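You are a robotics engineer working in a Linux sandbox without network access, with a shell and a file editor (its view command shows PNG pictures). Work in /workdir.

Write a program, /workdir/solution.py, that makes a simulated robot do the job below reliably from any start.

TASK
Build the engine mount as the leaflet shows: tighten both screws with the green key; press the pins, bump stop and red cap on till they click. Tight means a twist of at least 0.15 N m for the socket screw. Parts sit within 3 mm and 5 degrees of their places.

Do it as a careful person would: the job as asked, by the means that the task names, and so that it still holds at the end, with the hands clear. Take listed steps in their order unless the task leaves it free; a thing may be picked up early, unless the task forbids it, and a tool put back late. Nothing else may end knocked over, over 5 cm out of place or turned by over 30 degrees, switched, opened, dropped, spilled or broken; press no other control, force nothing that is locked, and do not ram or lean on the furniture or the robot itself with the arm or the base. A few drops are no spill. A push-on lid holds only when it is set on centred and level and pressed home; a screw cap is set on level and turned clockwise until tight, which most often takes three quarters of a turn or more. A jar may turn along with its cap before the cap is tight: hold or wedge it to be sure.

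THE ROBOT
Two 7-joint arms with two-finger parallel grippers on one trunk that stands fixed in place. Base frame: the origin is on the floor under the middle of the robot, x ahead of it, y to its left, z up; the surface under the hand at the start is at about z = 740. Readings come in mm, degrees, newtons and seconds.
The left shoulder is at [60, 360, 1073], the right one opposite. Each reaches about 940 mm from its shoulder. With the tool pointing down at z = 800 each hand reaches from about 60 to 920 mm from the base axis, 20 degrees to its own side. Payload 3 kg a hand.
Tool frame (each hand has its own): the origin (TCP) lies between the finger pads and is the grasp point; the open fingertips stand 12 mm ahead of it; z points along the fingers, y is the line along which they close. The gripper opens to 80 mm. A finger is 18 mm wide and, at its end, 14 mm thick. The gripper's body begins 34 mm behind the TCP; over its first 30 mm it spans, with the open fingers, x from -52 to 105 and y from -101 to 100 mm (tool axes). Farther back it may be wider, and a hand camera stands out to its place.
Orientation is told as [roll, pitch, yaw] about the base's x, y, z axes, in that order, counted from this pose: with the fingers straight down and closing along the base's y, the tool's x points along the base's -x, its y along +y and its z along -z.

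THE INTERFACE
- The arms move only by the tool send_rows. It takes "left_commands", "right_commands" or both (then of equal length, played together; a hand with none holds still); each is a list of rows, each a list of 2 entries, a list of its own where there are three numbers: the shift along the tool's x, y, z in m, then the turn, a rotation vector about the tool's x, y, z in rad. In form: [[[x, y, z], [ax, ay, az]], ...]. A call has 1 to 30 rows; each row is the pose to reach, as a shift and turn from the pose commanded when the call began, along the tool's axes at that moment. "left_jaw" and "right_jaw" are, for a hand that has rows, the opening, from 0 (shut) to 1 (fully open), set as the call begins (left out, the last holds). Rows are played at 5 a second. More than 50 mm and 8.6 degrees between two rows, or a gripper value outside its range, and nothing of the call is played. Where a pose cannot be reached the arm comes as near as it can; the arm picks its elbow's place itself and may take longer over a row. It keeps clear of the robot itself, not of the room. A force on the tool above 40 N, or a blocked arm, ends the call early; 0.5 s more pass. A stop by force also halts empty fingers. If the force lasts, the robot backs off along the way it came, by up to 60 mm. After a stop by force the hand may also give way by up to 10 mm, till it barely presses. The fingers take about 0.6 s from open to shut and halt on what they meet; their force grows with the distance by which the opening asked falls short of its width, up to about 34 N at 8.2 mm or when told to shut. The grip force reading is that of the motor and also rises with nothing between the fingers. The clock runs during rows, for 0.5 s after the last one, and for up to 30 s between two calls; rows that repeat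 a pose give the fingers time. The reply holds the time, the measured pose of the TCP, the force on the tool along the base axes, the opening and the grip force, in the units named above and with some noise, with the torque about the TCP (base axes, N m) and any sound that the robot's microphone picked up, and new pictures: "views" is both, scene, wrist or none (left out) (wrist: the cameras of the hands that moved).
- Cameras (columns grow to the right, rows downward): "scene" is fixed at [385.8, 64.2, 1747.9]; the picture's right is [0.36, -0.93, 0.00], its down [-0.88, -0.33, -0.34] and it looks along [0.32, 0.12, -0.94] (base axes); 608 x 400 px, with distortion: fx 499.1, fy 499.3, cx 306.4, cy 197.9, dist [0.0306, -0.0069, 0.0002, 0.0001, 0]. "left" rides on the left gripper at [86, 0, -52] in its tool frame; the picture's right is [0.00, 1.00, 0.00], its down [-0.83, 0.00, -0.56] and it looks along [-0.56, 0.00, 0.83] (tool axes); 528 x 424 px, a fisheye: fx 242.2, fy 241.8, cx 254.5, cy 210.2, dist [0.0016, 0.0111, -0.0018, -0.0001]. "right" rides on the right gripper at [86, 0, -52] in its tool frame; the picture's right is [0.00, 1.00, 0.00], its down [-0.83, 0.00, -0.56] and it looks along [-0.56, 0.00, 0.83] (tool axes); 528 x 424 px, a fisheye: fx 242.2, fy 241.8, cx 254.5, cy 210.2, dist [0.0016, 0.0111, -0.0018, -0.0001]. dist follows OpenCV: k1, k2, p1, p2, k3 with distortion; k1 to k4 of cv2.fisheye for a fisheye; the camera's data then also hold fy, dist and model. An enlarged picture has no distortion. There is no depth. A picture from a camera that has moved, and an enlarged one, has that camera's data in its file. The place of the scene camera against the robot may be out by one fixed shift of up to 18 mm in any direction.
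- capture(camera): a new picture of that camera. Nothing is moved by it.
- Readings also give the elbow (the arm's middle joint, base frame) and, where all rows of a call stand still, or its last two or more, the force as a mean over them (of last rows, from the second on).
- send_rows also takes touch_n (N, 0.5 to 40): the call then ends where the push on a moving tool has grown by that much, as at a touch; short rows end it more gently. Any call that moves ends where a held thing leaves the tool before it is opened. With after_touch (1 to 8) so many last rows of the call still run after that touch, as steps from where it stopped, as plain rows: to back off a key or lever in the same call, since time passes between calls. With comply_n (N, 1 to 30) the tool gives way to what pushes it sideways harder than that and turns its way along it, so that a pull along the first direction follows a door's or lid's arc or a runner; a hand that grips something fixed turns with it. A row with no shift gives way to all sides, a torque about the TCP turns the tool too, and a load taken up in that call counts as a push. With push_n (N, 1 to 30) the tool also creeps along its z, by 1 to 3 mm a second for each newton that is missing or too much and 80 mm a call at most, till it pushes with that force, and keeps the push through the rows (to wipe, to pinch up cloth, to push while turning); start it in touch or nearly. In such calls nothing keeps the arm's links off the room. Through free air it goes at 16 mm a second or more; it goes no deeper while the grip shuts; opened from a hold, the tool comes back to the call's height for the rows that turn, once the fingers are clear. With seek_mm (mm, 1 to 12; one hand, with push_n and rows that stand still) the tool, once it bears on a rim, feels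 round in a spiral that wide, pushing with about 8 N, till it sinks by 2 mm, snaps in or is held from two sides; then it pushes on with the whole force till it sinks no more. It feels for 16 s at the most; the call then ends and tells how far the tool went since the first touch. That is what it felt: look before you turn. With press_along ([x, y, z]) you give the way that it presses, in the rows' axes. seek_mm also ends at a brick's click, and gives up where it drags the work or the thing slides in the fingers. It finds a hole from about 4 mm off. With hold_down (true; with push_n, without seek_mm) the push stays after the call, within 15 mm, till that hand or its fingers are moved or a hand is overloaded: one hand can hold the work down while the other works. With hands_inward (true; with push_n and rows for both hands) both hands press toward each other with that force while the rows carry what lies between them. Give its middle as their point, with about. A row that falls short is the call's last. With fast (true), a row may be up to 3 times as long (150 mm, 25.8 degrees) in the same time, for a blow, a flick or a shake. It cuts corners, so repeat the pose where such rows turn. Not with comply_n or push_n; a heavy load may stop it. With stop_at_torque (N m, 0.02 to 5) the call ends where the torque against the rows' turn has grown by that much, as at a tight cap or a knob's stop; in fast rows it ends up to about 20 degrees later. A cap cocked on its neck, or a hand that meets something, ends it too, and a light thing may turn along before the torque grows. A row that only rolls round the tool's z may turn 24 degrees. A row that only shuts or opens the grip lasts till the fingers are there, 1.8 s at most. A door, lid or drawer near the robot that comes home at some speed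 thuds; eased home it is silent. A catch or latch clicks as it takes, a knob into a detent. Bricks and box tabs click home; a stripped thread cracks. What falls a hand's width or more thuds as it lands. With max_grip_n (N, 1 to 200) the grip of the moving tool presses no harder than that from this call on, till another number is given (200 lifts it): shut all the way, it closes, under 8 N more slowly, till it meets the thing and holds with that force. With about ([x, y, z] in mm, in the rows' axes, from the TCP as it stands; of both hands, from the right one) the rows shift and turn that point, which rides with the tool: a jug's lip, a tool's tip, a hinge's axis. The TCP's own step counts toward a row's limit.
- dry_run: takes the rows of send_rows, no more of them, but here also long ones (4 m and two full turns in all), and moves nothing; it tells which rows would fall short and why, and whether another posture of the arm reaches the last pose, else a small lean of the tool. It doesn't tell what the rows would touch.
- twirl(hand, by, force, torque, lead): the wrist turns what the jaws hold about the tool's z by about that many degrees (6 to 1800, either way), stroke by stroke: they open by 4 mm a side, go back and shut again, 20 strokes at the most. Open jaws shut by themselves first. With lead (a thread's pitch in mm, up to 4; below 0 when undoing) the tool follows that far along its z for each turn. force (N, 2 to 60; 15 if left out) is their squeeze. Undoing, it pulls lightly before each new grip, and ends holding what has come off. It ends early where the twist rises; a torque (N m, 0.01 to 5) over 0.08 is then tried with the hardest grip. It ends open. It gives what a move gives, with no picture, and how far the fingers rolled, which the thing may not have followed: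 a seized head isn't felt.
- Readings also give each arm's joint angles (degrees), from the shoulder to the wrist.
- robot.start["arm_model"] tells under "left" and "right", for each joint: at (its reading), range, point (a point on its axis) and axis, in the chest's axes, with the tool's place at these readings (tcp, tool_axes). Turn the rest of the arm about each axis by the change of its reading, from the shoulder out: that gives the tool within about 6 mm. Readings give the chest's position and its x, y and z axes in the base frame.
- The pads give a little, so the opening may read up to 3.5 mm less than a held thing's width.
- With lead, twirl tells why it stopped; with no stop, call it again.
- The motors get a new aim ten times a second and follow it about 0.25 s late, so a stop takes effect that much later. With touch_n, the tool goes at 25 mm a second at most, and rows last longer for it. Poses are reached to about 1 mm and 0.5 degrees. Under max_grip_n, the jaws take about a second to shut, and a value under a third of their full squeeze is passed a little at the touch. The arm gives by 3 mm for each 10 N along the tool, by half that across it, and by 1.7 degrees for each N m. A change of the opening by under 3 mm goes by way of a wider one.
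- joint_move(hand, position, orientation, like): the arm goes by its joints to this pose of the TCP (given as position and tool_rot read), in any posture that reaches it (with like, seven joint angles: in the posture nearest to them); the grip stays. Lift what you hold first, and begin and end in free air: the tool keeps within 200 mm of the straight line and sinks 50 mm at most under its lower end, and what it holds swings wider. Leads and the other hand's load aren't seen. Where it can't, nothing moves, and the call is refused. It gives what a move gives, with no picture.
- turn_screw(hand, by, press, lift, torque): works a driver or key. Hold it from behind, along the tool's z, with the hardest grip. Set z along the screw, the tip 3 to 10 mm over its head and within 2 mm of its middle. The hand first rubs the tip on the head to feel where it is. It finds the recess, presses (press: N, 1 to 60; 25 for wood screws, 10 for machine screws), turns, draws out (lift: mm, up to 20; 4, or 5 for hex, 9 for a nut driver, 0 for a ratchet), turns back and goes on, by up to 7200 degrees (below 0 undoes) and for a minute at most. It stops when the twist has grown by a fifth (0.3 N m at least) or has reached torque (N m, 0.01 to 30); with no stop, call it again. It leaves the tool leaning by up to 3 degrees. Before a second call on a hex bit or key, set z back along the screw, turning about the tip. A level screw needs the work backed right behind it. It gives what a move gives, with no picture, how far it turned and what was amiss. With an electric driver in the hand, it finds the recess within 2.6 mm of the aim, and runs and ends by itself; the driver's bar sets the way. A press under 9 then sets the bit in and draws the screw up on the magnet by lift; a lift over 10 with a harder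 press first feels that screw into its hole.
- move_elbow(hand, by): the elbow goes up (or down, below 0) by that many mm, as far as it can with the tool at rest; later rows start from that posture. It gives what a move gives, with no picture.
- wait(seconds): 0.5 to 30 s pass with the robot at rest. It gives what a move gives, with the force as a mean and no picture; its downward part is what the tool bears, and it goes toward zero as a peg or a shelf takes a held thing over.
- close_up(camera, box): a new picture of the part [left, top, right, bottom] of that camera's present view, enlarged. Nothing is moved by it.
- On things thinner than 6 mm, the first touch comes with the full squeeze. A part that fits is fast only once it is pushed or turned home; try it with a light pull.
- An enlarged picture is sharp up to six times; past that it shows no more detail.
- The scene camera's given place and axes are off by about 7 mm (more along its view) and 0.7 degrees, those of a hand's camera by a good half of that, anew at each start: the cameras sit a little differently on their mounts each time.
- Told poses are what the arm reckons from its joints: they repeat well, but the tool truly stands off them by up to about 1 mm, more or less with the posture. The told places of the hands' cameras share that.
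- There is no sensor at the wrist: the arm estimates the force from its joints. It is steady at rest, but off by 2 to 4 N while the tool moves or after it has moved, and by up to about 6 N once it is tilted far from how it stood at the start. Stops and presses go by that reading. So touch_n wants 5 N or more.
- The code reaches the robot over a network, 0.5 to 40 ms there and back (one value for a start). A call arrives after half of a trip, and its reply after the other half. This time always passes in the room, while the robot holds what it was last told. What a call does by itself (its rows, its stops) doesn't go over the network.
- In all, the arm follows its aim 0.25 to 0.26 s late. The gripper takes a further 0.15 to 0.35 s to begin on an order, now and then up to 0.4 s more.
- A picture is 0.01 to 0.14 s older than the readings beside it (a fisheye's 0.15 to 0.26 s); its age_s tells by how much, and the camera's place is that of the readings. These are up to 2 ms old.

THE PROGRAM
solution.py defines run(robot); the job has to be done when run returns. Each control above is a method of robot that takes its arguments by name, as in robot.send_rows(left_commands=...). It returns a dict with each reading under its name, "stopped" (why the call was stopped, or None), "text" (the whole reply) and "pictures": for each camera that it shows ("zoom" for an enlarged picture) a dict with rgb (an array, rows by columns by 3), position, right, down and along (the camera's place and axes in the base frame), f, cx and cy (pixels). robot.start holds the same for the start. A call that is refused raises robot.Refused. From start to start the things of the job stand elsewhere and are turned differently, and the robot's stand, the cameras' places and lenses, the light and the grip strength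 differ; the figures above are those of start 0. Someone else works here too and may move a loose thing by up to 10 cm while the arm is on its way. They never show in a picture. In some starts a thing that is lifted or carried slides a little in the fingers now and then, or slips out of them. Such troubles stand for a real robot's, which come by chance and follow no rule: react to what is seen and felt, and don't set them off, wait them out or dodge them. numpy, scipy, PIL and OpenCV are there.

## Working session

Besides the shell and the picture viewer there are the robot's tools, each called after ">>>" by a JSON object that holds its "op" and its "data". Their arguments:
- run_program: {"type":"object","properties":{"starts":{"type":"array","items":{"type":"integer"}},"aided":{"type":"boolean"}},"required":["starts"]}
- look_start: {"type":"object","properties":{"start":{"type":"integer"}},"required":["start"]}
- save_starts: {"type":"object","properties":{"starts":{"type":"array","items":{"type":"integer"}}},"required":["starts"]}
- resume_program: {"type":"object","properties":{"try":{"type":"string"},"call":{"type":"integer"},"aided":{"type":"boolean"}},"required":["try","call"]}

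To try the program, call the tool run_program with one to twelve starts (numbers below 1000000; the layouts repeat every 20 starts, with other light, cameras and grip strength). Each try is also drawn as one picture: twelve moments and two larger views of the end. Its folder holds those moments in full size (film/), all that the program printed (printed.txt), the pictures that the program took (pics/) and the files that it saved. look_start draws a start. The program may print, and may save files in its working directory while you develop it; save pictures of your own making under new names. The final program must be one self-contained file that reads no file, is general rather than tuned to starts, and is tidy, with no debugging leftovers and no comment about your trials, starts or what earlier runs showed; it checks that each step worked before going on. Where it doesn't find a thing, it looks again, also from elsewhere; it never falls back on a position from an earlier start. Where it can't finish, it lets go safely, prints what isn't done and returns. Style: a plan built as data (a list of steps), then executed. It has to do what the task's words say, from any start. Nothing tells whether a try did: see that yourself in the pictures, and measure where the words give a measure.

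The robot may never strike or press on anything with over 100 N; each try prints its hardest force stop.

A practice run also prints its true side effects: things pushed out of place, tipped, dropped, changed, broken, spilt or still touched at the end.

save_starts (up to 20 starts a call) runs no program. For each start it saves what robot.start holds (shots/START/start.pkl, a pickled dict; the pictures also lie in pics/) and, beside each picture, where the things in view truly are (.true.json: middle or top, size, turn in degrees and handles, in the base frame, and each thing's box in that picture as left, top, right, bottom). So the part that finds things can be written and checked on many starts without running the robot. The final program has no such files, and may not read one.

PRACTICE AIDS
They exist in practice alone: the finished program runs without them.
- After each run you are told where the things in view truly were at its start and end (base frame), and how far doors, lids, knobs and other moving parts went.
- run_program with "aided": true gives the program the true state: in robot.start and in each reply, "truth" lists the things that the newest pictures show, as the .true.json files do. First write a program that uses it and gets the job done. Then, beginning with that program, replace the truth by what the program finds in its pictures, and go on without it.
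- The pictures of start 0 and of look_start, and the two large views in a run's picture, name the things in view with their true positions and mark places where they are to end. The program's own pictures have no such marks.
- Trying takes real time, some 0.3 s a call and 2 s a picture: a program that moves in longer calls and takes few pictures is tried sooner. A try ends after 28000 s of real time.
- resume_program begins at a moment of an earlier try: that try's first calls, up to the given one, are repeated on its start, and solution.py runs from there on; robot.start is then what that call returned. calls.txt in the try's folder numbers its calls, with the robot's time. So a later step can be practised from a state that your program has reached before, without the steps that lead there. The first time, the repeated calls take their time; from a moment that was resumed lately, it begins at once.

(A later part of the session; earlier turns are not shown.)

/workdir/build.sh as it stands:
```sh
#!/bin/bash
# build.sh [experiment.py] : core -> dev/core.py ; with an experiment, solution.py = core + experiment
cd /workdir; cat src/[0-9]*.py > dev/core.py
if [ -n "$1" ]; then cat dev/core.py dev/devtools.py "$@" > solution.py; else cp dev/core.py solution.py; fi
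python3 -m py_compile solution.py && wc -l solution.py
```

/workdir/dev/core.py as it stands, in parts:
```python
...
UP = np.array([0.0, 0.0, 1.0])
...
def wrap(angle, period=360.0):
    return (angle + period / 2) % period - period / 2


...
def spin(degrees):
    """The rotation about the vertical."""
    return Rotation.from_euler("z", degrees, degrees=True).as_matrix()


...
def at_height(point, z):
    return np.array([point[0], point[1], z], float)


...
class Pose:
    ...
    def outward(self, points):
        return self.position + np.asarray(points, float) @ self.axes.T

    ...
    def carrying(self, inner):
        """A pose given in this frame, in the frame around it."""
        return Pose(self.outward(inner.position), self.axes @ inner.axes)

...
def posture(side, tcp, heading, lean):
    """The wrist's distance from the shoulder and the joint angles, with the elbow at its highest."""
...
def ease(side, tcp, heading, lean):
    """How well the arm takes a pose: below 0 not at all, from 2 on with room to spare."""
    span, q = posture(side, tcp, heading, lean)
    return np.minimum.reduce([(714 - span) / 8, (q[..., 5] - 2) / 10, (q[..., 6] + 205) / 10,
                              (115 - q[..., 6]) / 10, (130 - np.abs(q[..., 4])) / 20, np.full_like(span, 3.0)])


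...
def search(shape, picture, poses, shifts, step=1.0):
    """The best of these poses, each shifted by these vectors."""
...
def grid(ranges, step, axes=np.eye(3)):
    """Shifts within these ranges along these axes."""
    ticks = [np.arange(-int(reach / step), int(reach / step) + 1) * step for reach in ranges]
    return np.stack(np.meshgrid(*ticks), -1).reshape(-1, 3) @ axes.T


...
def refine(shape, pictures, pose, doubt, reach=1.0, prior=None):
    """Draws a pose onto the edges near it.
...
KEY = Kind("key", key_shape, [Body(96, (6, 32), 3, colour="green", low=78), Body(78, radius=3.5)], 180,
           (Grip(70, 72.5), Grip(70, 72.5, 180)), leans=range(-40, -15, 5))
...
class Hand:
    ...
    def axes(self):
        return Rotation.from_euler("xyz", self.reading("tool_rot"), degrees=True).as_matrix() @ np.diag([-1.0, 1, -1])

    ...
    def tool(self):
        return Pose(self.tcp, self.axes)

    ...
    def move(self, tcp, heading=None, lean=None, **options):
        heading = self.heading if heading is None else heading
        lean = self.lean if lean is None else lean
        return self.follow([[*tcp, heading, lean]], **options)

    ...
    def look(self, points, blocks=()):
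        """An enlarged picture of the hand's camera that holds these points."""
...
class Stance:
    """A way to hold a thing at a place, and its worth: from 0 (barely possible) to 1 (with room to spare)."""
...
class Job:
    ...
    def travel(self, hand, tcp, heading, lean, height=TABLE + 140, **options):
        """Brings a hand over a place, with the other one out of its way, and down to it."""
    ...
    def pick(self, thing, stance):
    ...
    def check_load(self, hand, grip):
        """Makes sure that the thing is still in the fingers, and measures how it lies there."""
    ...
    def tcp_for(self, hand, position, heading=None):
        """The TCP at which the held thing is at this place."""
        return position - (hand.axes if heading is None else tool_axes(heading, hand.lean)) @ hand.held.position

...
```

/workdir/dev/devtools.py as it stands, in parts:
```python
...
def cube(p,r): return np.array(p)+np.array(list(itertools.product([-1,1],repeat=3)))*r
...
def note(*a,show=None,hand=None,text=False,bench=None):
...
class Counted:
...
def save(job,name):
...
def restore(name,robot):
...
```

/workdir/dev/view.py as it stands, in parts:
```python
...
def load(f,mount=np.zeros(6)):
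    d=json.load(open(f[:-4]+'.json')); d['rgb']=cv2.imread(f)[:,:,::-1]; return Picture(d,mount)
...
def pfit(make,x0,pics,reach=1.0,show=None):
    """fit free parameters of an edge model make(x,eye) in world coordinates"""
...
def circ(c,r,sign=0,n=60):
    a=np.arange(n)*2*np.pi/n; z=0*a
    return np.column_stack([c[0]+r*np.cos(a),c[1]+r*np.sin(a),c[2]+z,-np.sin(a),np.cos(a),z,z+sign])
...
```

```bash
cd /workdir && cut -c1-330 runs/014_start2/log.txt
```

```text
[148] == STEP 5 the cast arm
[148] choose cast arm 1.25 <r c177 t-5 w20 tip15.5 turn270 1.00> <r c270 t-5 w20 tip15.5 turn270 1.00>
[157] sight [ 819.33 -116.2   812.21] [ 0.15 -0.98  0.21] 0.88 #1
[157] sight [ 819.37 -205.55  811.9 ] [ 0.03 -0.32 -0.1 ] 0.91 #2
[161] pick cast arm right 176.74 -5 [ 623.08 -116.3   740.  ] [-0.51  0.05 -0.  ] 0.71 free z -0.46 #3
[164] gripped | p=[ 623.1 -117.   767.7] F=[-0.4 -0.6 -0.4] M=[-0.01 -0.02  0.04] w=22.0 q=[ 25  38  -1 114  -4  23  30] 
[168] in hand [ 1.67 -0.99 -0.34] [-0.04 -0.22 -0.07] 0.51 #4
[171] lowered [ 0.41 -0.04 -0.39] | p=[ 818.7 -160.   797.7] F=[-1.5 -0.7 -3.4] M=[ 0.12 -0.22  0.09] w=22.0 q=[  5  66  16  56 -12  58 -73] 
[174] placed [ 1.24 -1.12 -0.  ] 0.32 #5
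[174] == STEP 6 a ring on a post
[174] choose ring 1.36 <r c120 t20 w40 tip2 turn0 1.00> <r c320 t20 w40 tip2 turn0 0.97>
[180] sight [ 818.79 -115.44  811.45] [-0.4  -0.21 -0.55] 0.95 #6
[185] pick ring right 120.00 20 [663.07 120.29 740.  ] [ 0.68  0.37 -0.  ] 0.61 free z -1.51 #7
[188] gripped | p=[663.2 120.4 756.1] F=[-1.4 -1.7 -0.8] M=[0.24 0.04 0.02] w=38.9 q=[34 67  2 61 23 53 81] 
[193] in hand [ 1.65 -0.41 -0.37] [-0.26 -1.34  0.  ] 0.63 #8
[196] lowered [ 0.56  0.45 -0.32] | p=[ 818.1 -114.2  817.7] F=[ 1.2 -0.2  2.8] M=[0.05 0.   0.08] w=38.9 q=[ 13  61  12  64 -37  50 -99] 
[199] placed [-0.06  0.55 -0.  ] 0.77 #9
[199] == STEP 7 a ring on a post
[199] choose ring 1.04 <r c180 t-5 w40 tip2 turn0 0.83> <r c120 t-5 w40 tip2 turn0 0.97>
[206] sight [ 819.53 -204.86  812.16] [0.19 0.37 0.16] 0.64 #10
[210] pick ring right 180.00 -5 [ 733.08 -120.05  740.  ] [-0.36 -0.12 -0.  ] 0.42 free z -0.66 #11
[213] gripped | p=[ 733.1 -120.5  754.9] F=[-1.1 -1.1 -0.1] M=[ 0.09 -0.09  0.16] w=38.5 q=[20 53 -1 88 -2 35 22] 
[217] in hand [ 1.09 -1.73  0.81] [-0.79 -7.19 -0.  ] 0.28 #12
[220] lowered [ 0.67  0.63 17.14] | p=[ 817.7 -201.2  833. ] F=[-1.5 -0.6 -0.6] M=[ 0.05 -0.14  0.01] w=38.2 q=[ 25  58 -17  67   2  53  75] stopped in row 5 (right hand): the force on the tool changed by as much
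[221] felt | p=[ 816.2 -205.7  828.9] F=[-0.4 -0.5  0. ] M=[ 0.1  -0.11  0.04] w=38.2 q=[ 25  58 -17  69   2  51  76] the right tool went since the : [-1.1, -3.6, -2.9] stopped in row 3 (right hand): it sank and bears again, or is held from two sides; the commanded pose is now the measured one
[222] lowered [ 1.27 -3.24  5.64] | p=[ 818.3 -205.1  821.5] F=[-0.2 -3.3 11.2] M=[0.   0.1  0.08] w=38.2 q=[ 24  59 -16  67   3  52  75] 
[223] lowered [ 1.43 -3.14  5.53] | p=[ 818.5 -205.   821.4] F=[-4.7 -2.6 11.7] M=[-0.06  0.18  0.06] w=38.2 q=[ 24  59 -16  67   3  52  74] 
[226] placed [-0.73 -0.03 -0.  ] 0.59 #13
[226] == STEP 8 the plate
[226] choose plate 1.40 <r c274 t20 w40 tip7 turn0 1.00> <r c360 t20 w40 tip7 turn0 1.00>
[235] sight [ 819.23 -115.3   811.44] [ 0.04 -0.07 -0.56] 0.76 #14
[235] sight [ 818.76 -205.63  810.94] [-0.58 -0.41 -1.06] 0.79 #15
[239] pick plate right 273.72 20 [ 684.6  -268.73  740.  ] [-0.52 -0.29 -0.  ] 0.68 free z -1.06 #16
[242] gripped | p=[ 684.9 -268.9  761. ] F=[-2.   0.7  0.2] M=[ 0.1  -0.25  0.25] w=40.0 q=[  8  44   3 102 -34  42 -56] 
[246] in hand [ 0.77  0.65 -0.61] [-0.74 -0.71  0.5 ] 0.82 #17
[249] lowered [0.45 0.04 0.2 ] | p=[ 819.1 -160.5  833.1] F=[1.2 0.7 1.2] M=[-0.04 -0.11  0.11] w=40.0 q=[  -2   55   23   79  -40   34 -140] 
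[252] placed [ 0.51 -0.38  0.  ] 0.69 #18
[252] == STEP 9 a screw in a post
[252] choose screw 1.26 <r c260 t20 w13 tip1.8 turn0 0.89> <r c90 t20 w13 tip1.8 turn0 1.00>
[259] sight [ 820.37 -115.61  816.89] [ 1.18 -0.39 -0.11] 0.54 #19
[264] pick screw right 260.00 20 [ 714.74 -341.93  756.  ] [-0.89 -0.96 -0.  ] 0.67 free z -0.35 #20
[267] gripped | p=[ 715.2 -341.9  772.3] F=[-1.2 -1.5  0.4] M=[ 0.18 -0.12  0.21] w=12.2 q=[  2  46   3  95 -30  48 -54] 
[273] in hand [0.32 0.88 2.52] [-0.4  16.56 -0.  ] 0.43 #21
[276] lowered [ 0.3 -0.8  9. ] | p=[ 819.7 -121.3  838.7] F=[ 0.4 -1.   0.5] M=[0.01 0.1  0.  ] w=11.9 q=[ 8 62  5 61 38 57 79] stopped in row 6 (right hand): the force on the tool changed by as much
[277] lowered [ 0.72 -2.78  5.81] | p=[ 820.1 -123.3  835.5] F=[-4.8 -4.7 11.3] M=[0.03 0.21 0.06] w=11.9 q=[ 8 62  6 61 38 56 78] 
[280] placed [ 2.1  -3.79  0.  ] 0.25 #22
[280] == STEP 10 a screw in a post
[280] choose screw 1.26 <r c260 t20 w13 tip1.8 turn0 0.89> <r c290 t20 w13 tip1.8 turn0 1.00>
[287] sight [ 818.76 -203.42  816.86] [-0.58  1.81 -0.14] 0.56 #23
[291] pick screw right 260.00 20 [ 714.81 -385.72  756.  ] [-0.77 -0.53 -0.  ] 0.66 free z -0.04 #24
[294] gripped | p=[ 715.5 -385.1  772.2] F=[-0.7  0.2  0.9] M=[ 0.02 -0.21  0.13] w=12.2 q=[ -1  46   2  96 -30  47 -56] 
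[299] in hand [ 1.01 -0.16  0.17] [-0.22 -0.08 -0.  ] 0.47 #25
[302] lowered [ 0.21 -1.1   7.3 ] | p=[ 818.2 -203.5  840. ] F=[0.8 0.2 0.3] M=[0.07 0.16 0.05] w=11.5 q=[ 10  58   9  64 -32  61 -78] stopped in row 8 (right hand): the force on the tool changed by as much
[303] lowered [ 0.35 -1.12  7.21] | p=[ 818.3 -203.5  839.9] F=[-7.5 -2.  14.8] M=[0.07 0.23 0.07] w=11.5 q=[ 10  58   9  64 -32  61 -78] 
[306] placed [-0.07  1.31  0.  ] 0.45 #26
[306] == STEP 11 a pin in the deck
[306] choose pin 1.40 <r c210 t20 w13 tip3 turn0 1.00> <r c320 t20 w13 tip3 turn0 1.00>
[312] sight [ 765.57 -111.35  781.53] [-0.61  0.96 -1.47] 0.96 #27
[316] pick pin right 210.00 20 [ 762.42 -385.49  756.  ] [-1.49 -0.23 -0.  ] 0.56 free z -0.18 #28
[319] gripped | p=[ 762.4 -386.1  773. ] F=[-1.5 -0.3  0.8] M=[ 0.11 -0.14  0.11] w=12.2 q=[  1  62  -1  63 -10  73 -25] 
[324] in hand [ 1.05 -0.41 -0.47] [-1.15 -0.74  0.  ] 0.79 #29
[327] lowered [0.19 0.11 3.8 ] | p=[ 765.3 -110.5  802.6] F=[-1.9 -2.8  7.2] M=[0.09 0.17 0.11] w=12.2 q=[ 13  53  12  81 -41  43 -91] 
[328] SOUND heard snap
[328] lowered [ 0.91 -0.26 -2.6 ] | p=[ 766.  -110.9  796.2] F=[-2.2 -3.6 12.8] M=[ 0.09 -0.04  0.22] w=12.2 q=[ 13  54  12  81 -42  43 -91] heard: snap
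[331] placed [1.27 0.43 0.  ] 0.69 #30
[331] == STEP 12 a pin in the deck
[331] choose pin 1.37 <r c260 t15 w13 tip3 turn0 1.00> <r c320 t15 w13 tip3 turn0 1.00>
[337] sight [ 766.22 -206.78  782.19] [-0.13  1.54 -0.81] 0.60 #31
[341] pick pin right 260.00 15 [ 714.48 -429.81  756.  ] [-1.1  -0.35 -0.  ] 0.70 free z -0.12 #32
[344] gripped | p=[ 715.1 -429.9  772.6] F=[-0.8  0.  -0.4] M=[-0.06  0.01  0.18] w=12.2 q=[ -6  45   2  97 -25  42 -65] 
[349] in hand [0.88 0.3  0.13] [0.19 0.25 0.  ] 0.86 #33
[352] lowered [ 0.02 -0.4   2.65] | p=[ 765.7 -207.1  801.3] F=[-1.5 -2.9  6.9] M=[0.28 0.1  0.16] w=12.2 q=[   2   49   14   89  -37   38 -101] 
[353] SOUND heard snap
[353] lowered [ 0.71 -0.64 -2.45] | p=[ 766.3 -207.4  796.2] F=[-2.7 -1.7 14.4] M=[0.07 0.03 0.07] w=12.2 q=[   2   50   13   89  -37   37 -101] heard: snap
[356] placed [ 1.12 -0.59 -0.  ] 0.61 #34
[356] == STEP 13 a bump stop in the deck
[356] choose bump stop 1.27 <r c290 t15 w26 tip2 turn0 1.00> <r c320 t15 w26 tip2 turn0 0.92>
[362] sight [ 767.32 -144.44  781.96] [ 1.09 -0.12 -1.04] 0.75 #35
[366] pick bump stop right 290.00 15 [ 762.99 -341.52  756.  ] [-0.93 -0.64  0.  ] 0.96 free z 0.27 #36
[369] gripped | p=[ 763.4 -341.3  772. ] F=[-1.  -0.3 -0.1] M=[ 0.12 -0.09  0.1 ] w=25.2 q=[ -2  50   7  90 -31  40 -84] 
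[374] in hand [ 0.42 -0.21  1.48] [-3.82  1.84  0.  ] 0.99 #37
[377] lowered [0.64 0.3  4.02] | p=[ 767.8 -143.4  800.4] F=[-2.3 -1.8  8.6] M=[-0.01 -0.09  0.15] w=25.2 q=[  8  52  14  83 -36  43 -98] 
[378] lowered [ 0.54 -0.2   0.92] | p=[ 767.7 -143.9  797.3] F=[-7.9 -4.5 18.4] M=[0.01 0.08 0.1 ] w=24.8 q=[  8  53  14  82 -37  42 -98] 
[381] placed [-0.89  1.45  0.  ] 0.45 #38
[381] == STEP 14 the cap on the stud
[381] choose cap 1.34 <r c270 t20 w15 tip6 turn0 1.00> <r c300 t20 w15 tip6 turn0 0.95>
[387] sight [ 766.59 -176.66  799.03] [0.29 1.66 0.03] 0.36 #39
[391] pick cap right 270.00 20 [ 809.06 -551.37  740.  ] [-0.58 -0.59 -0.  ] 0.64 free z -1.18 #40
[394] gripped | p=[ 810.1 -551.1  760.4] F=[-0.3  0.   1.3] M=[0.04 0.03 0.19] w=14.0 q=[-11  65   0  63 -26  51 -85] 
[398] in hand [ 0.41  0.8  -1.67] [-0.08 -1.89  0.  ] 0.91 #41
[401] lowered [-0.14 -0.37 10.3 ] | p=[ 766.4 -177.3  815.4] F=[ 0.7 -1.5  1.3] M=[0.15 0.12 0.19] w=14.0 q=[ 11  50   8  83 -36  48 -79] stopped in row 8 (right hand): the force on the tool changed by as much
[402] SOUND heard snap
[402] lowered [ 0.63 -0.56 -2.59] | p=[ 766.8 -177.8  802.5] F=[-9.8 -5.  16.6] M=[ 0.6  -0.37  0.06] w=14.0 q=[ 11  51   8  83 -36  46 -78] heard: snap
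[405] placed [ 1.27 -1.75 -0.  ] 0.86 #42
[405] == END
```

View /workdir/runs/014_start2/film.png

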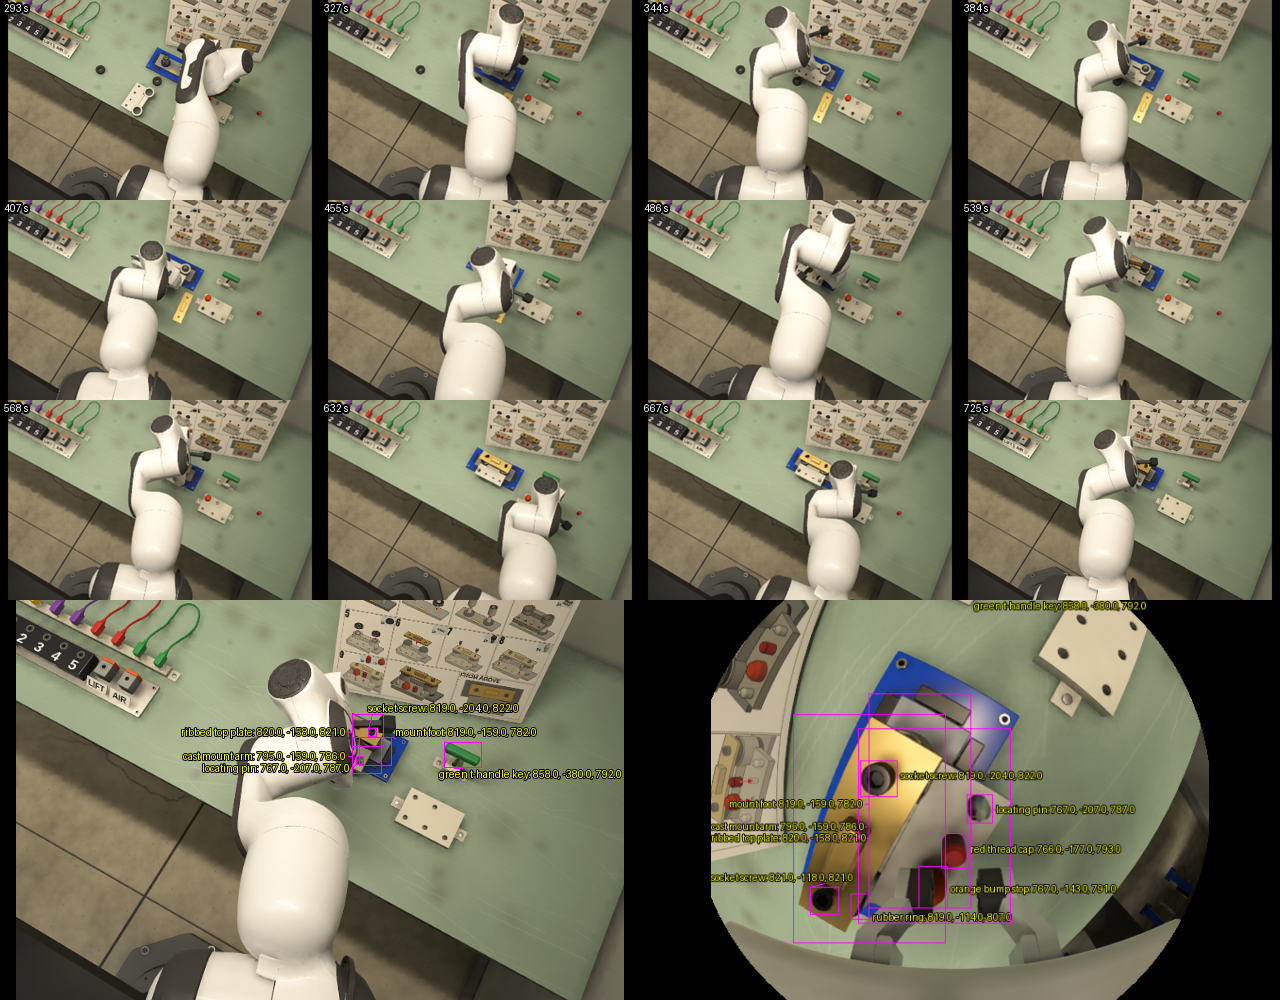

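```bash
cd /workdir && R=runs/014_start2; python3 tmp/tile.py 2>/dev/null; cat tmp/tile.py; python3 tmp/tile.py tmp/a.png 4 0.75 $R/v004* $R/v005* $R/v011* $R/v012* $R/v019* $R/v020* $R/v021* $R/v022* $R/v025* $R/v029* $R/v037* $R/v041*
```

```text
import sys, cv2, numpy as np
out=sys.argv[1]; cols=int(sys.argv[2]); sc=float(sys.argv[3]); fs=sys.argv[4:]
ims=[]
for f in fs:
    im=cv2.imread(f); im=cv2.resize(im,None,fx=sc,fy=sc,interpolation=cv2.INTER_CUBIC if sc>1 else cv2.INTER_AREA)
    cv2.putText(im,f.split('/')[-1][:-4],(4,14),0,0.45,(0,255,255),1); ims.append(im)
h=max(i.shape[0] for i in ims); w=max(i.shape[1] for i in ims)
rows=(len(ims)+cols-1)//cols
M=np.zeros((rows*h,cols*w,3),np.uint8)
for k,i in enumerate(ims): M[k//cols*h:k//cols*h+i.shape[0],k%cols*w:k%cols*w+i.shape[1]]=i
cv2.imwrite(out,M)
```

View /workdir/tmp/a.png

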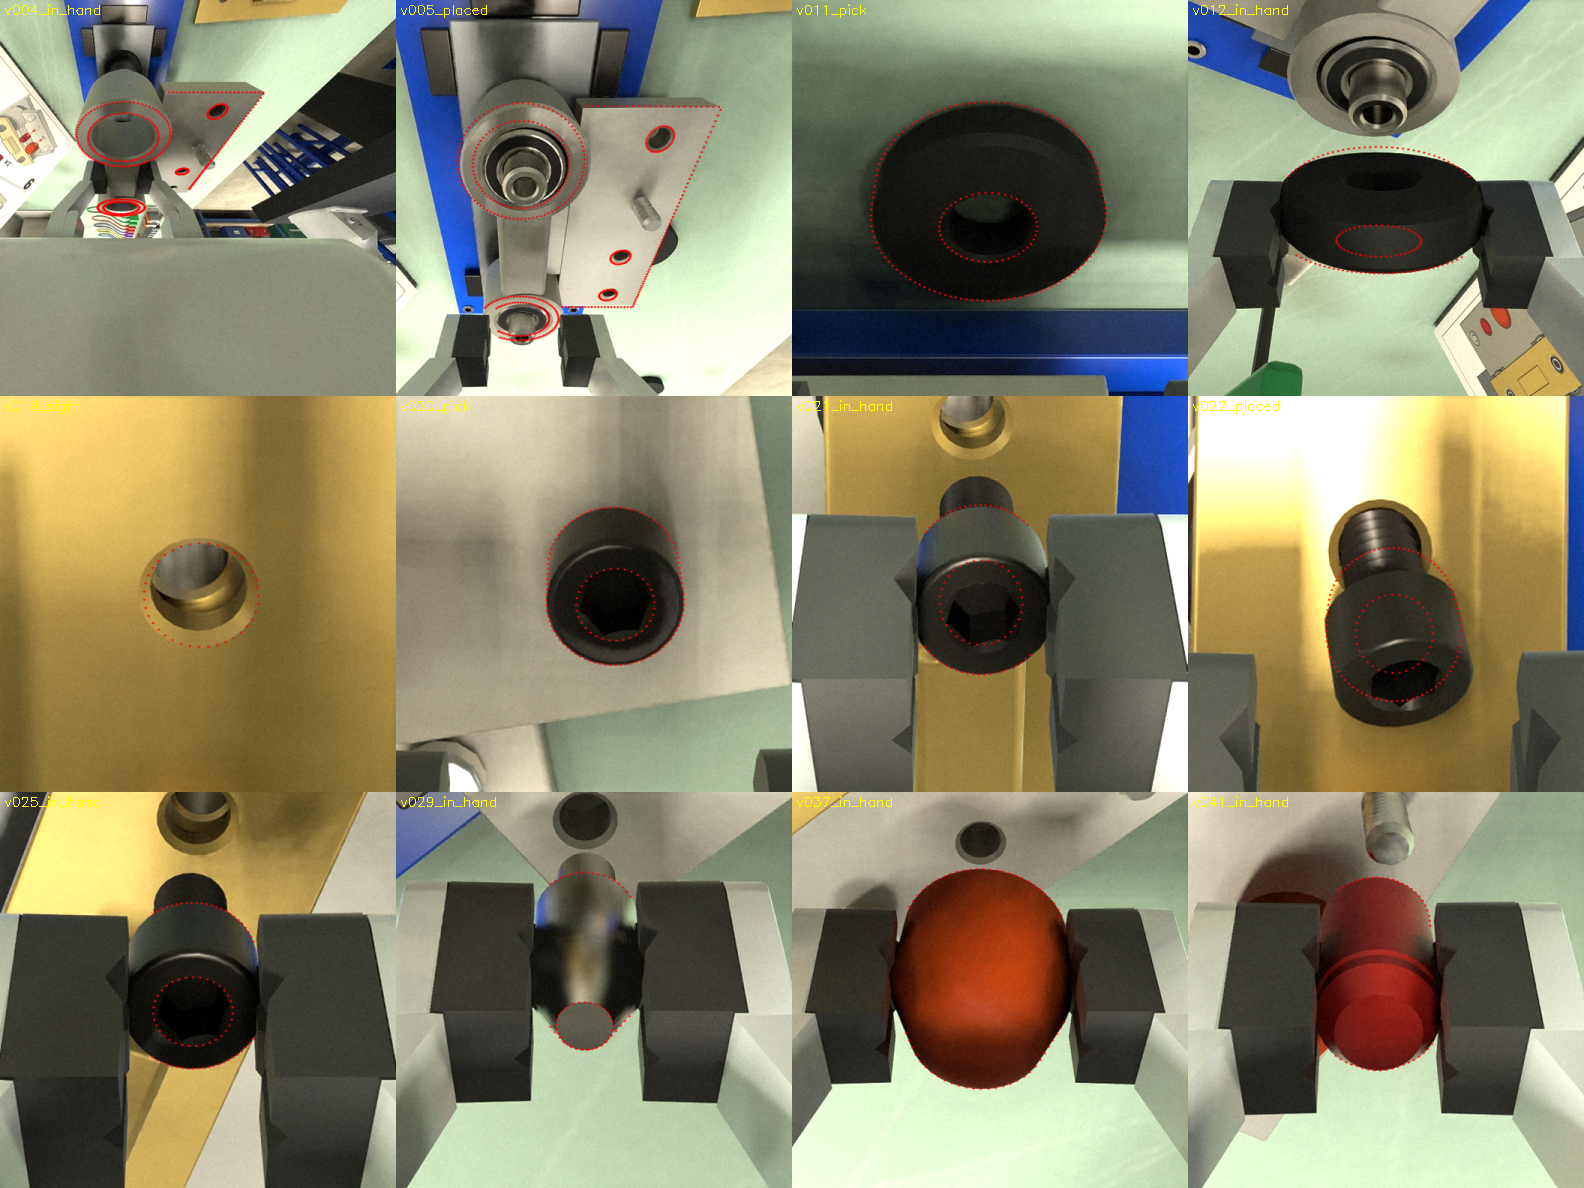

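```bash
cd /workdir
head -5 runs/014_start2/calls.txt | cut -c1-200; tail -2 runs/014_start2/calls.txt | cut -c1-200; ls runs/014_start2/pics | head -100 | tr '\n' ' '; sed -n '1,400p' runs/014_start2/calls.txt | grep -n "close_up" | tr '\n' ' ' | cut -c1-1500
```

```text
1 1.5 s send_rows
2 4.2 s send_rows
3 4.2 s close_up
4 6.2 s send_rows
5 6.2 s close_up
404 725.0 s send_rows
405 725.1 s close_up
178_zoom.json 178_zoom.png 182_zoom.json 182_zoom.png 183_zoom.json 183_zoom.png 186_zoom.json 186_zoom.png 187_zoom.json 187_zoom.png 192_zoom.json 192_zoom.png 200_zoom.json 200_zoom.png 206_zoom.json 206_zoom.png 209_zoom.json 209_zoom.png 213_zoom.json 213_zoom.png 218_zoom.json 218_zoom.png 227_zoom.json 227_zoom.png 234_zoom.json 234_zoom.png 238_zoom.json 238_zoom.png 241_zoom.json 241_zoom.png 246_zoom.json 246_zoom.png 253_zoom.json 253_zoom.png 263_zoom.json 263_zoom.png 267_zoom.json 267_zoom.png 268_zoom.json 268_zoom.png 271_zoom.json 271_zoom.png 272_zoom.json 272_zoom.png 277_zoom.json 277_zoom.png 284_zoom.json 284_zoom.png 290_zoom.json 290_zoom.png 295_zoom.json 295_zoom.png 298_zoom.json 298_zoom.png 303_zoom.json 303_zoom.png 313_zoom.json 313_zoom.png 320_zoom.json 320_zoom.png 325_zoom.json 325_zoom.png 328_zoom.json 328_zoom.png 332_zoom.json 332_zoom.png 340_zoom.json 340_zoom.png 348_zoom.json 348_zoom.png 351_zoom.json 351_zoom.png 354_zoom.json 354_zoom.png 358_zoom.json 358_zoom.png 367_zoom.json 367_zoom.png 374_zoom.json 374_zoom.png 377_zoom.json 377_zoom.png 380_zoom.json 380_zoom.png 384_zoom.json 384_zoom.png 393_zoom.json 393_zoom.png 400_zoom.json 400_zoom.png 403_zoom.json 403_zoom.png 406_zoom.json 406_zoom.png 410_zoom.json 410_zoom.png 419_zoom.json 419_zoom.png 426_zoom.json 426_zoom.png 3:3 4.2 s close_up 5:5 6.2 s close_up 7:7 8.2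 s close_up 10:10 13.7 s close_up 12:12 15.6 s close_up 14:14 17.6 s close_up 16:16 21.9 s close_up 18:18 25.1 s close_up 20:20 28.2 s close_up 22:22 30.0 s close_up 24:24 33.3 s close_up 26:26 36.5 s close_up 28:28 41.3 s close_up 32:32 52.7 s close_up 34:34 55.9 s close_up 36:36 59.0 s close_up 38:38 60.8 s close_up 40:40 64.1 s close_up 42:42 67.3 s close_up 44:44 72.1 s close_up 48:48 95.5 s close_up 50:50 96.8 s close_up 52:52 107.5 s close_up 55:55 111.2 s close_up 59:59 119.4 s close_up 66:66 132.5 s close_up 74:74 149.4 s close_up 77:77 153.7 s close_up 80:80 157.3 s close_up 85:85 170.7 s close_up 93:93 187.7 s close_up 99:99 198.1 s close_up 102:102 202.2 s close_up 105:105 205.3 s close_up 109:109 212.6 s close_up 116:116 223.3 s close_up 122:122 233.5 s close_up 126:126 244.2 s close_up 129:129 247.1 s close_up 134:134 263.3 s close_up 142:142 283.1 s close_up 148:148 293.0 s close_up 152:152 303.9 s close_up 153:153 303.9 s close_up 156:156 308.1 s close_up 157:157 308.1 s close_up 161:161 316.5 s close_up 168:168 328.6 s close_up 174:174 338.6 s close_up 177:177 343.2 s close_up 180:180 346.8 s close_up 185:185 360.9 s close_up 193:193 378.5 s close_up 199:199 385.9 s close_up 203:203 395.3 s close_up 206:206 398.9 s close_up 210:210 406.8 s close_up 217:217 418.4 s close_up 226:226 437.7 s close_up 230:230 447.2 s close_up 231:231 447.2 s close_up 234:234 450.6 s close_up 235:235 450.6 s close_up 239:239 459.0 s clos
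```

```bash
cd /workdir && cat > dev/enh.py <<'E'
import sys,cv2,numpy as np
ims=[]
for a in sys.argv[2:]:
    f,g=a.split(':'); im=cv2.imread(f).astype(np.float32)
    im=cv2.GaussianBlur(im,(0,0),1.0)
    im=np.clip(255*(im/255*float(g))**0.7,0,255).astype(np.uint8); ims.append(im)
c=int(sys.argv[1]); h=max(i.shape[0] for i in ims); w=max(i.shape[1] for i in ims)
M=np.zeros(((len(ims)+c-1)//c*h,c*w,3),np.uint8)
for k,i in enumerate(ims): M[k//c*h:k//c*h+i.shape[0],k%c*w:k%c*w+i.shape[1]]=i
cv2.imwrite('/workdir/tmp/a.png',M)
E
P=runs/014_start2/pics; python3 dev/enh.py 3 $P/290_zoom.png:3 $P/320_zoom.png:3 $P/328_zoom.png:3 $P/295_zoom.png:1 $P/298_zoom.png:1 $P/325_zoom.png:1
```

```text
(no output)
```

View /workdir/tmp/a.png

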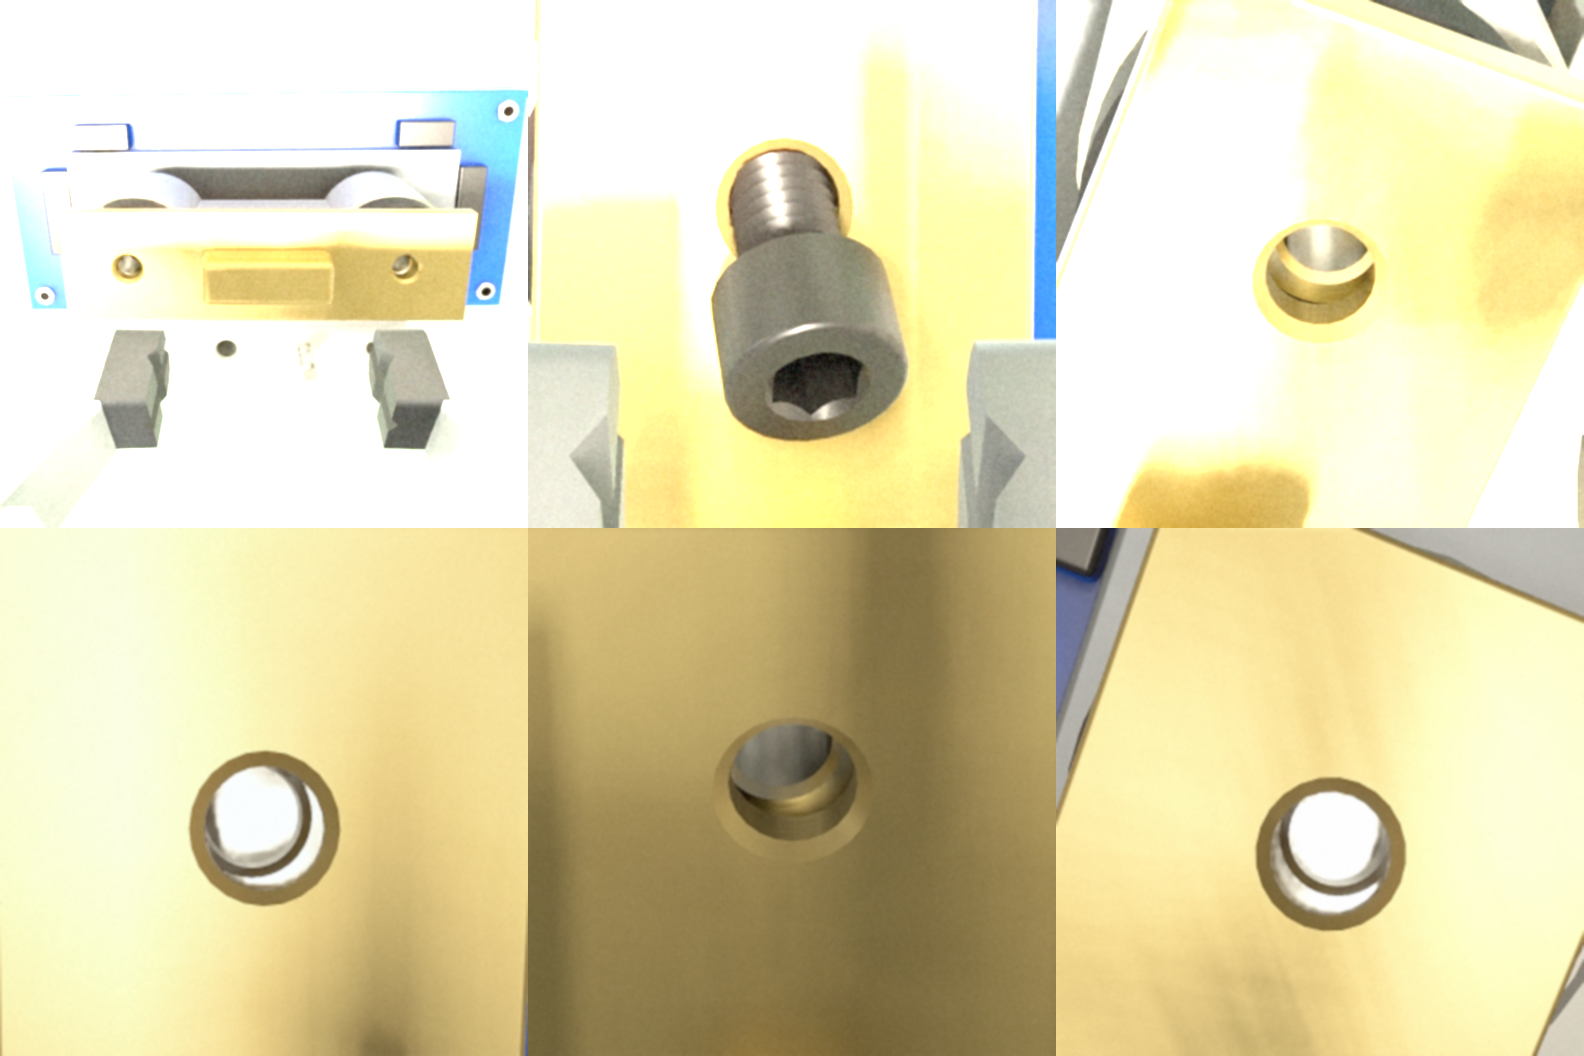

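```bash
cd /workdir/dev && cat > m1.py <<'E'
from view import *
j=pickle.load(open('/workdir/runs/014_start2/state9.pkl','rb'))[0]
mount=j[2]['hands']['right'][2]['mount']; print(mount)
P='/workdir/runs/014_start2/pics/'
for ns,c in ((('295','298'),(820.2,-115.4,817)),(('325','328'),(819.2,-203.8,817))):
    pics=[load(P+n+'_zoom.png',mount) for n in ns]
    print([p.position for p in pics])
    for r0,z0 in ((5.5,817),(4.4,816),(4.3,812),(3.4,811)):
        x=pfit(lambda x,eye: circ((x[0],x[1],z0),x[2]),[c[0],c[1],r0],pics[:1],0.8); print(z0,x)
    x=pfit(lambda x,eye: np.vstack([circ((x[0],x[1],x[2]),x[3]),circ((x[0],x[1],x[2]-x[3]+x[4]),x[4])]),[c[0],c[1],817,5.5,4.4],pics,0.8); print('both',x)
E
python3 m1.py; cd ..; P=runs/014_start2/pics; ls $P | grep png | tr '\n' ' '; python3 dev/enh.py 3 $P/303_zoom.png:3 $P/332_zoom.png:3 $P/348_zoom.png:3 $P/313_zoom.png:3 $P/340_zoom.png:3 $P/400_zoom.png:1
```

```text
[-1.78 -0.99  0.65  0.07 -0.02 -0.15]
[array([ 817.72, -113.5 ,  956.52]), array([817.92, -50.8 , 932.72])]
817 [ 820.37 -115.83    5.19]
816 [ 820.38 -115.11    4.54]
812 [ 820.44 -115.76    4.2 ]
811 [ 820.34 -115.08    3.55]
both [ 820.33 -115.82  816.08    5.22    4.17]
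[array([ 822.95, -206.64,  956.62]), array([ 844.85, -265.04,  932.82])]
817 [ 818.54 -203.38    5.2 ]
816 [ 819.47 -203.68    4.27]
812 [ 819.4  -203.7     4.33]
811 [ 818.62 -204.06    3.57]
both [ 818.59 -203.37  816.12    5.25    4.18]
178_zoom.png 182_zoom.png 183_zoom.png 186_zoom.png 187_zoom.png 192_zoom.png 200_zoom.png 206_zoom.png 209_zoom.png 213_zoom.png 218_zoom.png 227_zoom.png 234_zoom.png 238_zoom.png 241_zoom.png 246_zoom.png 253_zoom.png 263_zoom.png 267_zoom.png 268_zoom.png 271_zoom.png 272_zoom.png 277_zoom.png 284_zoom.png 290_zoom.png 295_zoom.png 298_zoom.png 303_zoom.png 313_zoom.png 320_zoom.png 325_zoom.png 328_zoom.png 332_zoom.png 340_zoom.png 348_zoom.png 351_zoom.png 354_zoom.png 358_zoom.png 367_zoom.png 374_zoom.png 377_zoom.png 380_zoom.png 384_zoom.png 393_zoom.png 400_zoom.png 403_zoom.png 406_zoom.png 410_zoom.png 419_zoom.png 426_zoom.png 429_zoom.png 432_zoom.png 437_zoom.png 444_zoom.png 451_zoom.png 
```

View /workdir/tmp/a.png

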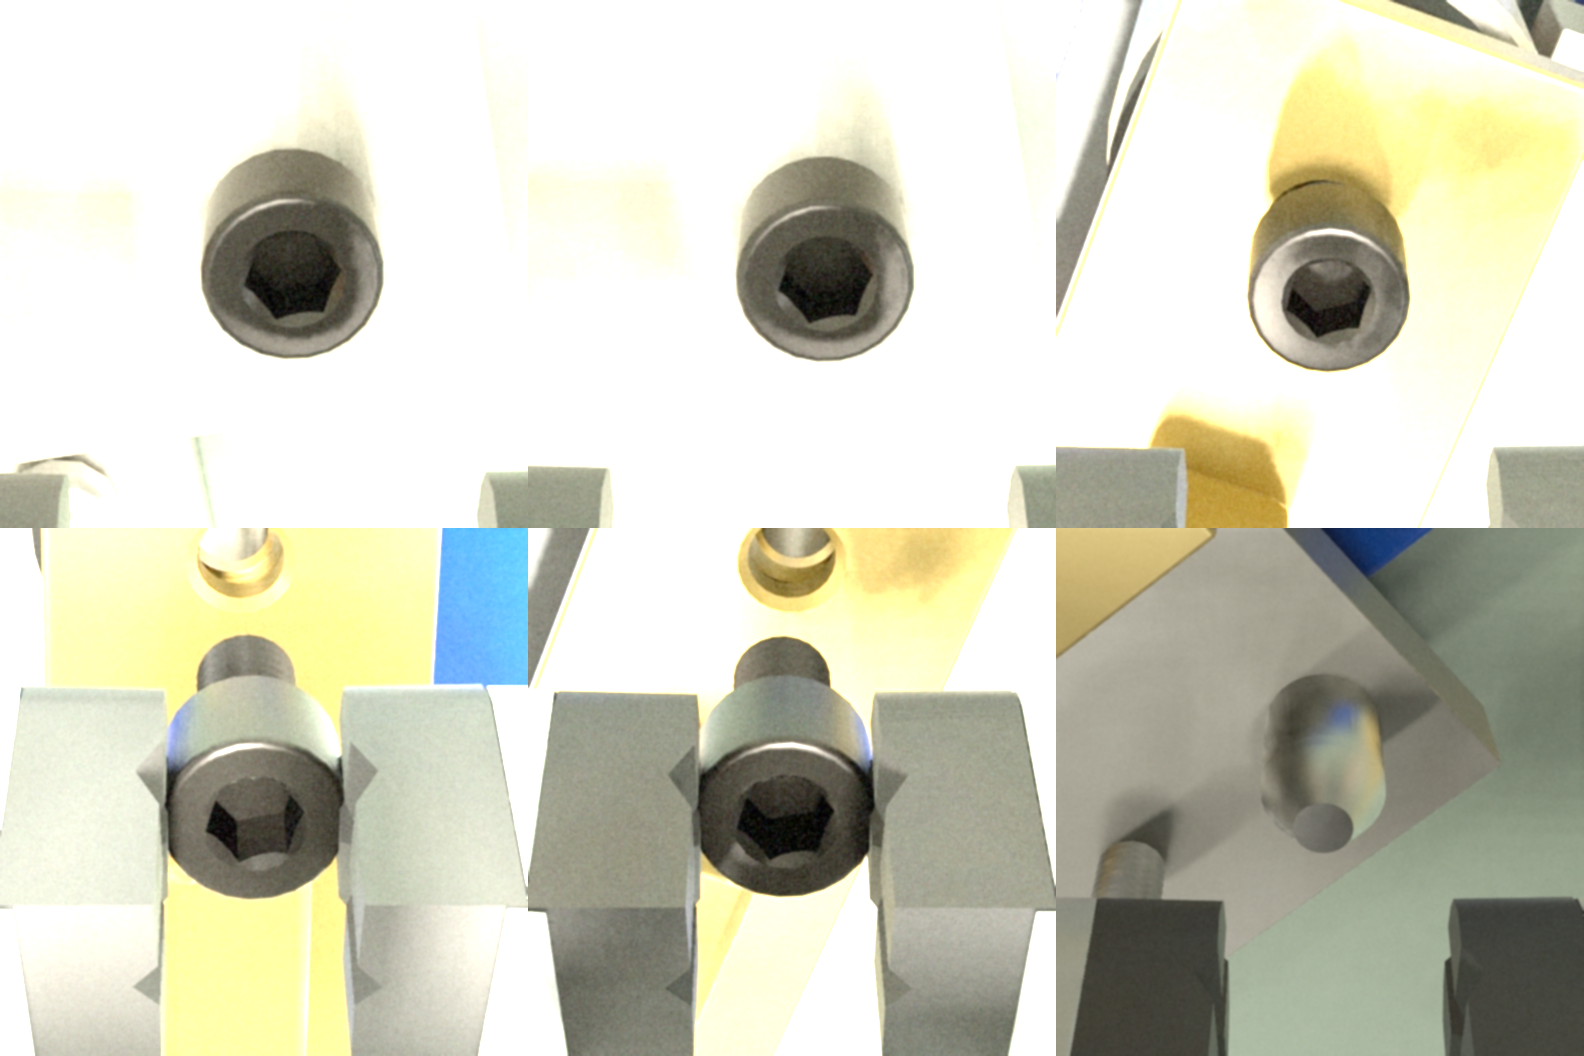

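```bash
cd /workdir/dev && cat > t10.py <<'E'
from view import *
cs=np.arange(60,330,5.)
for f in ((818,-160),(818,-110),(818,-60),(818,-10),(818,40),(868,-60)):
    out=[]
    for t in (-25,-30,-35,-40,-45):
        s=f't{t} key {ease("right",[f[0]+40,f[1]-220,831],180,t):.1f}'
        for dy in (45,-45):
            e=np.min([ease('right',[f[0],f[1]+dy,z],cs,t) for z in (908,925)],axis=0); ok=cs[e>0.8]
            s+=f' [{ok.min():.0f}..{ok.max():.0f}]' if len(ok) else ' []'
        out.append(s)
    print(f,' | '.join(out))
print(posture('right',[818,85,915],np.arange(150,270,15.),-40)[1].round())
print(posture('right',[818,-205,915],np.arange(120,270,15.),-40)[1].round())
E
python3 t10.py
```

```text
(818, -160) t-25 key 1.8 [115..280] [100..290] | t-30 key 1.0 [115..280] [105..285] | t-35 key 0.2 [115..280] [110..285] | t-40 key -0.5 [115..280] [115..280] | t-45 key -0.6 [120..280] [130..280]
(818, -110) t-25 key 1.8 [130..275] [105..285] | t-30 key 1.0 [130..275] [105..285] | t-35 key 0.2 [130..275] [110..280] | t-40 key -0.4 [125..275] [115..280] | t-45 key -0.6 [125..275] [125..280]
(818, -60) t-25 key 1.9 [145..260] [120..280] | t-30 key 1.1 [145..265] [120..280] | t-35 key 0.4 [140..270] [120..280] | t-40 key -0.1 [140..270] [120..280] | t-45 key -0.2 [140..270] [120..280]
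(818, -10) t-25 key 2.0 [170..245] [135..270] | t-30 key 1.3 [160..255] [130..275] | t-35 key 0.7 [155..260] [130..275] | t-40 key 0.2 [155..260] [130..275] | t-45 key 0.1 [150..265] [130..275]
(818, 40) t-25 key 2.3 [] [150..260] | t-30 key 1.6 [190..230] [145..265] | t-35 key 1.0 [180..240] [145..265] | t-40 key 0.6 [170..250] [140..270] | t-45 key 0.4 [170..250] [140..270]
(868, -60) t-25 key 2.9 [] [150..245] | t-30 key 2.0 [180..225] [145..250] | t-35 key 1.2 [170..235] [140..255] | t-40 key 0.5 [165..240] [140..255] | t-45 key -0.0 [160..245] [140..255]
[[ 37.  76.   0.  27. -41.  65.  80.]
 [ 35.  69.   0.  42. -41.  49.  71.]
 [ 32.  62.   0.  55. -39.  33.  59.]
 [ 30.  60.   0.  62. -27.  22.  37.]
 [ 30.  59.   0.  65.  -1.  16.   1.]
 [ 31.  60.   0.  62.  26.  21. -36.]
 [ 29.  62.   0.  56.  38.  32. -58.]
 [ 26.  68.   0.  43.  41.  48. -71.]]
[[  19.   49.    0.   73.  -47.   59.  104.]
 [  17.   44.    0.   83.  -53.   45.   97.]
 [  14.   41.    0.   89.  -57.   32.   89.]
 [  11.   40.    0.   93.  -59.   19.   78.]
 [   8.   40.    0.   96.  -50.    7.   56.]
 [  14.   40.    0.   99.   26.    1.  -27.]
 [  14.   40.    0.   94.   57.   12.  -68.]
 [  11.   40.    0.   92.   59.   25.  -84.]
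 [   8.   42.    0.   87.   55.   38.  -93.]
 [   5.   46.    0.   79.   50.   52. -101.]]
```

```bash
cd /workdir && cat > dev/e8.py <<'E'
def run(robot):
    job=restore('/workdir/runs/014_start2/state11.pkl',Counted(robot))
    h=job.hands['right']; t=-20
    screw=job.fitted[-1]; top=screw.pose.position+[0.4,-0.3,15]
    st=Stance('right',t,KEY.grips[1],180+wrap(job.key.pose.yaw,180),1)
    job.key.pose=Pose(job.key.pose.position,spin(wrap(job.key.pose.yaw,180)))
    note('key',job.key.pose.position,job.key.pose.yaw,job.stand.pose.position)
    job.pick(job.key,st)
    h.move(h.aim+30*UP,step=5); note('lifted',hand=h)
    job.travel(h,at_height(top,top[2]+87+12),250,t,950)
    job.check_load(h,st.grip)
    note('held',h.held.position,h.held.axes.ravel())
    for c in (250,190,130,250):
        h.move(job.tcp_for(h,top+6*UP,c),c,rest=2)
        p=h.look(cube(top+3*UP,12)); p.blocks=[]
        note('tip',h.tool.outward(h.held.position),show=(p,key_shape,h.tool.carrying(h.held)),hand=h)
        pose=search(screw_shape,p,[Pose(top-8*UP)],grid([3,3,0],0.4),0.5); pose,share=refine(screw_shape,[p],pose,[3,3,0,0,0,0],0.6)
        note('screw',pose.position,share,show=(p,screw_shape,pose))
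    save(job,'key.pkl')
E
./build.sh dev/e8.py
```

```text
1298 solution.py
```

>>> {"op": "resume_program", "data": {"try": "014_start2", "call": 306}}

```text
start 2: the program ran to its end; ended at 606 s after 20 calls; force stops 0; side effects: em key is still touched; picture: runs/015_start2/film.png
truly, at the start (base frame, mm): rubber ring middle [733.0, -119.0, 745.0], turned -80.0 degrees; rubber ring middle [729.0, 18.0, 745.0], turned 64.0 degrees; rubber ring middle [635.0, 195.0, 745.0], turned 79.0 degrees; rubber ring middle [662.0, 120.0, 745.0], turned -23.0 degrees; mount bush middle [767.0, 94.0, 756.0], turned -23.0 degrees; mount bush middle [821.0, 84.0, 756.0], turned -60.0 degrees; cast mount arm middle [624.0, -91.0, 756.0], turned 177.0 degrees; ribbed top plate middle [684.0, -268.0, 748.0], turned -176.0 degrees; socket screw middle [714.0, -341.0, 754.0], turned -90.0 degrees; socket screw middle [714.0, -385.0, 754.0], turned -90.0 degrees; locating pin middle [714.0, -429.0, 761.0], turned -90.0 degrees; locating pin middle [762.0, -385.0, 761.0], turned -90.0 degrees; orange bump stop middle [762.0, -341.0, 761.0], turned -90.0 degrees; red thread cap middle [809.0, -550.0, 750.0], turned -139.0 degrees; green plug middle [770.0, 283.0, 763.0], turned 90.0 degrees; green plug middle [770.0, 337.0, 763.0], turned 90.0 degrees
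truly, at the end (base frame, mm): rubber ring middle [819.0, -204.0, 807.0], turned -134.0 degrees; rubber ring middle [819.0, -204.0, 765.0], turned -116.0 degrees; rubber ring middle [818.0, -114.0, 765.0], turned 38.0 degrees; rubber ring middle [818.0, -114.0, 807.0], turned 180.0 degrees; mount bush middle [818.0, -114.0, 786.0], turned -87.0 degrees; mount bush middle [818.0, -204.0, 786.0], turned 0.0 degrees; cast mount arm middle [793.0, -159.0, 786.0], turned -90.0 degrees; ribbed top plate middle [819.0, -158.0, 821.0], turned -91.0 degrees; socket screw middle [820.0, -117.0, 821.0], turned 120.0 degrees; socket screw middle [818.0, -204.0, 822.0], turned -56.0 degrees; locating pin middle [714.0, -429.0, 761.0], turned -90.0 degrees; locating pin middle [762.0, -385.0, 761.0], turned -90.0 degrees; orange bump stop middle [762.0, -341.0, 761.0], turned -90.0 degrees; red thread cap middle [809.0, -550.0, 750.0], turned -139.0 degrees; green t-handle key middle [819.0, -206.0, 885.0], turned -19.0 degrees; mount foot middle [818.0, -159.0, 782.0], turned -90.0 degrees
```

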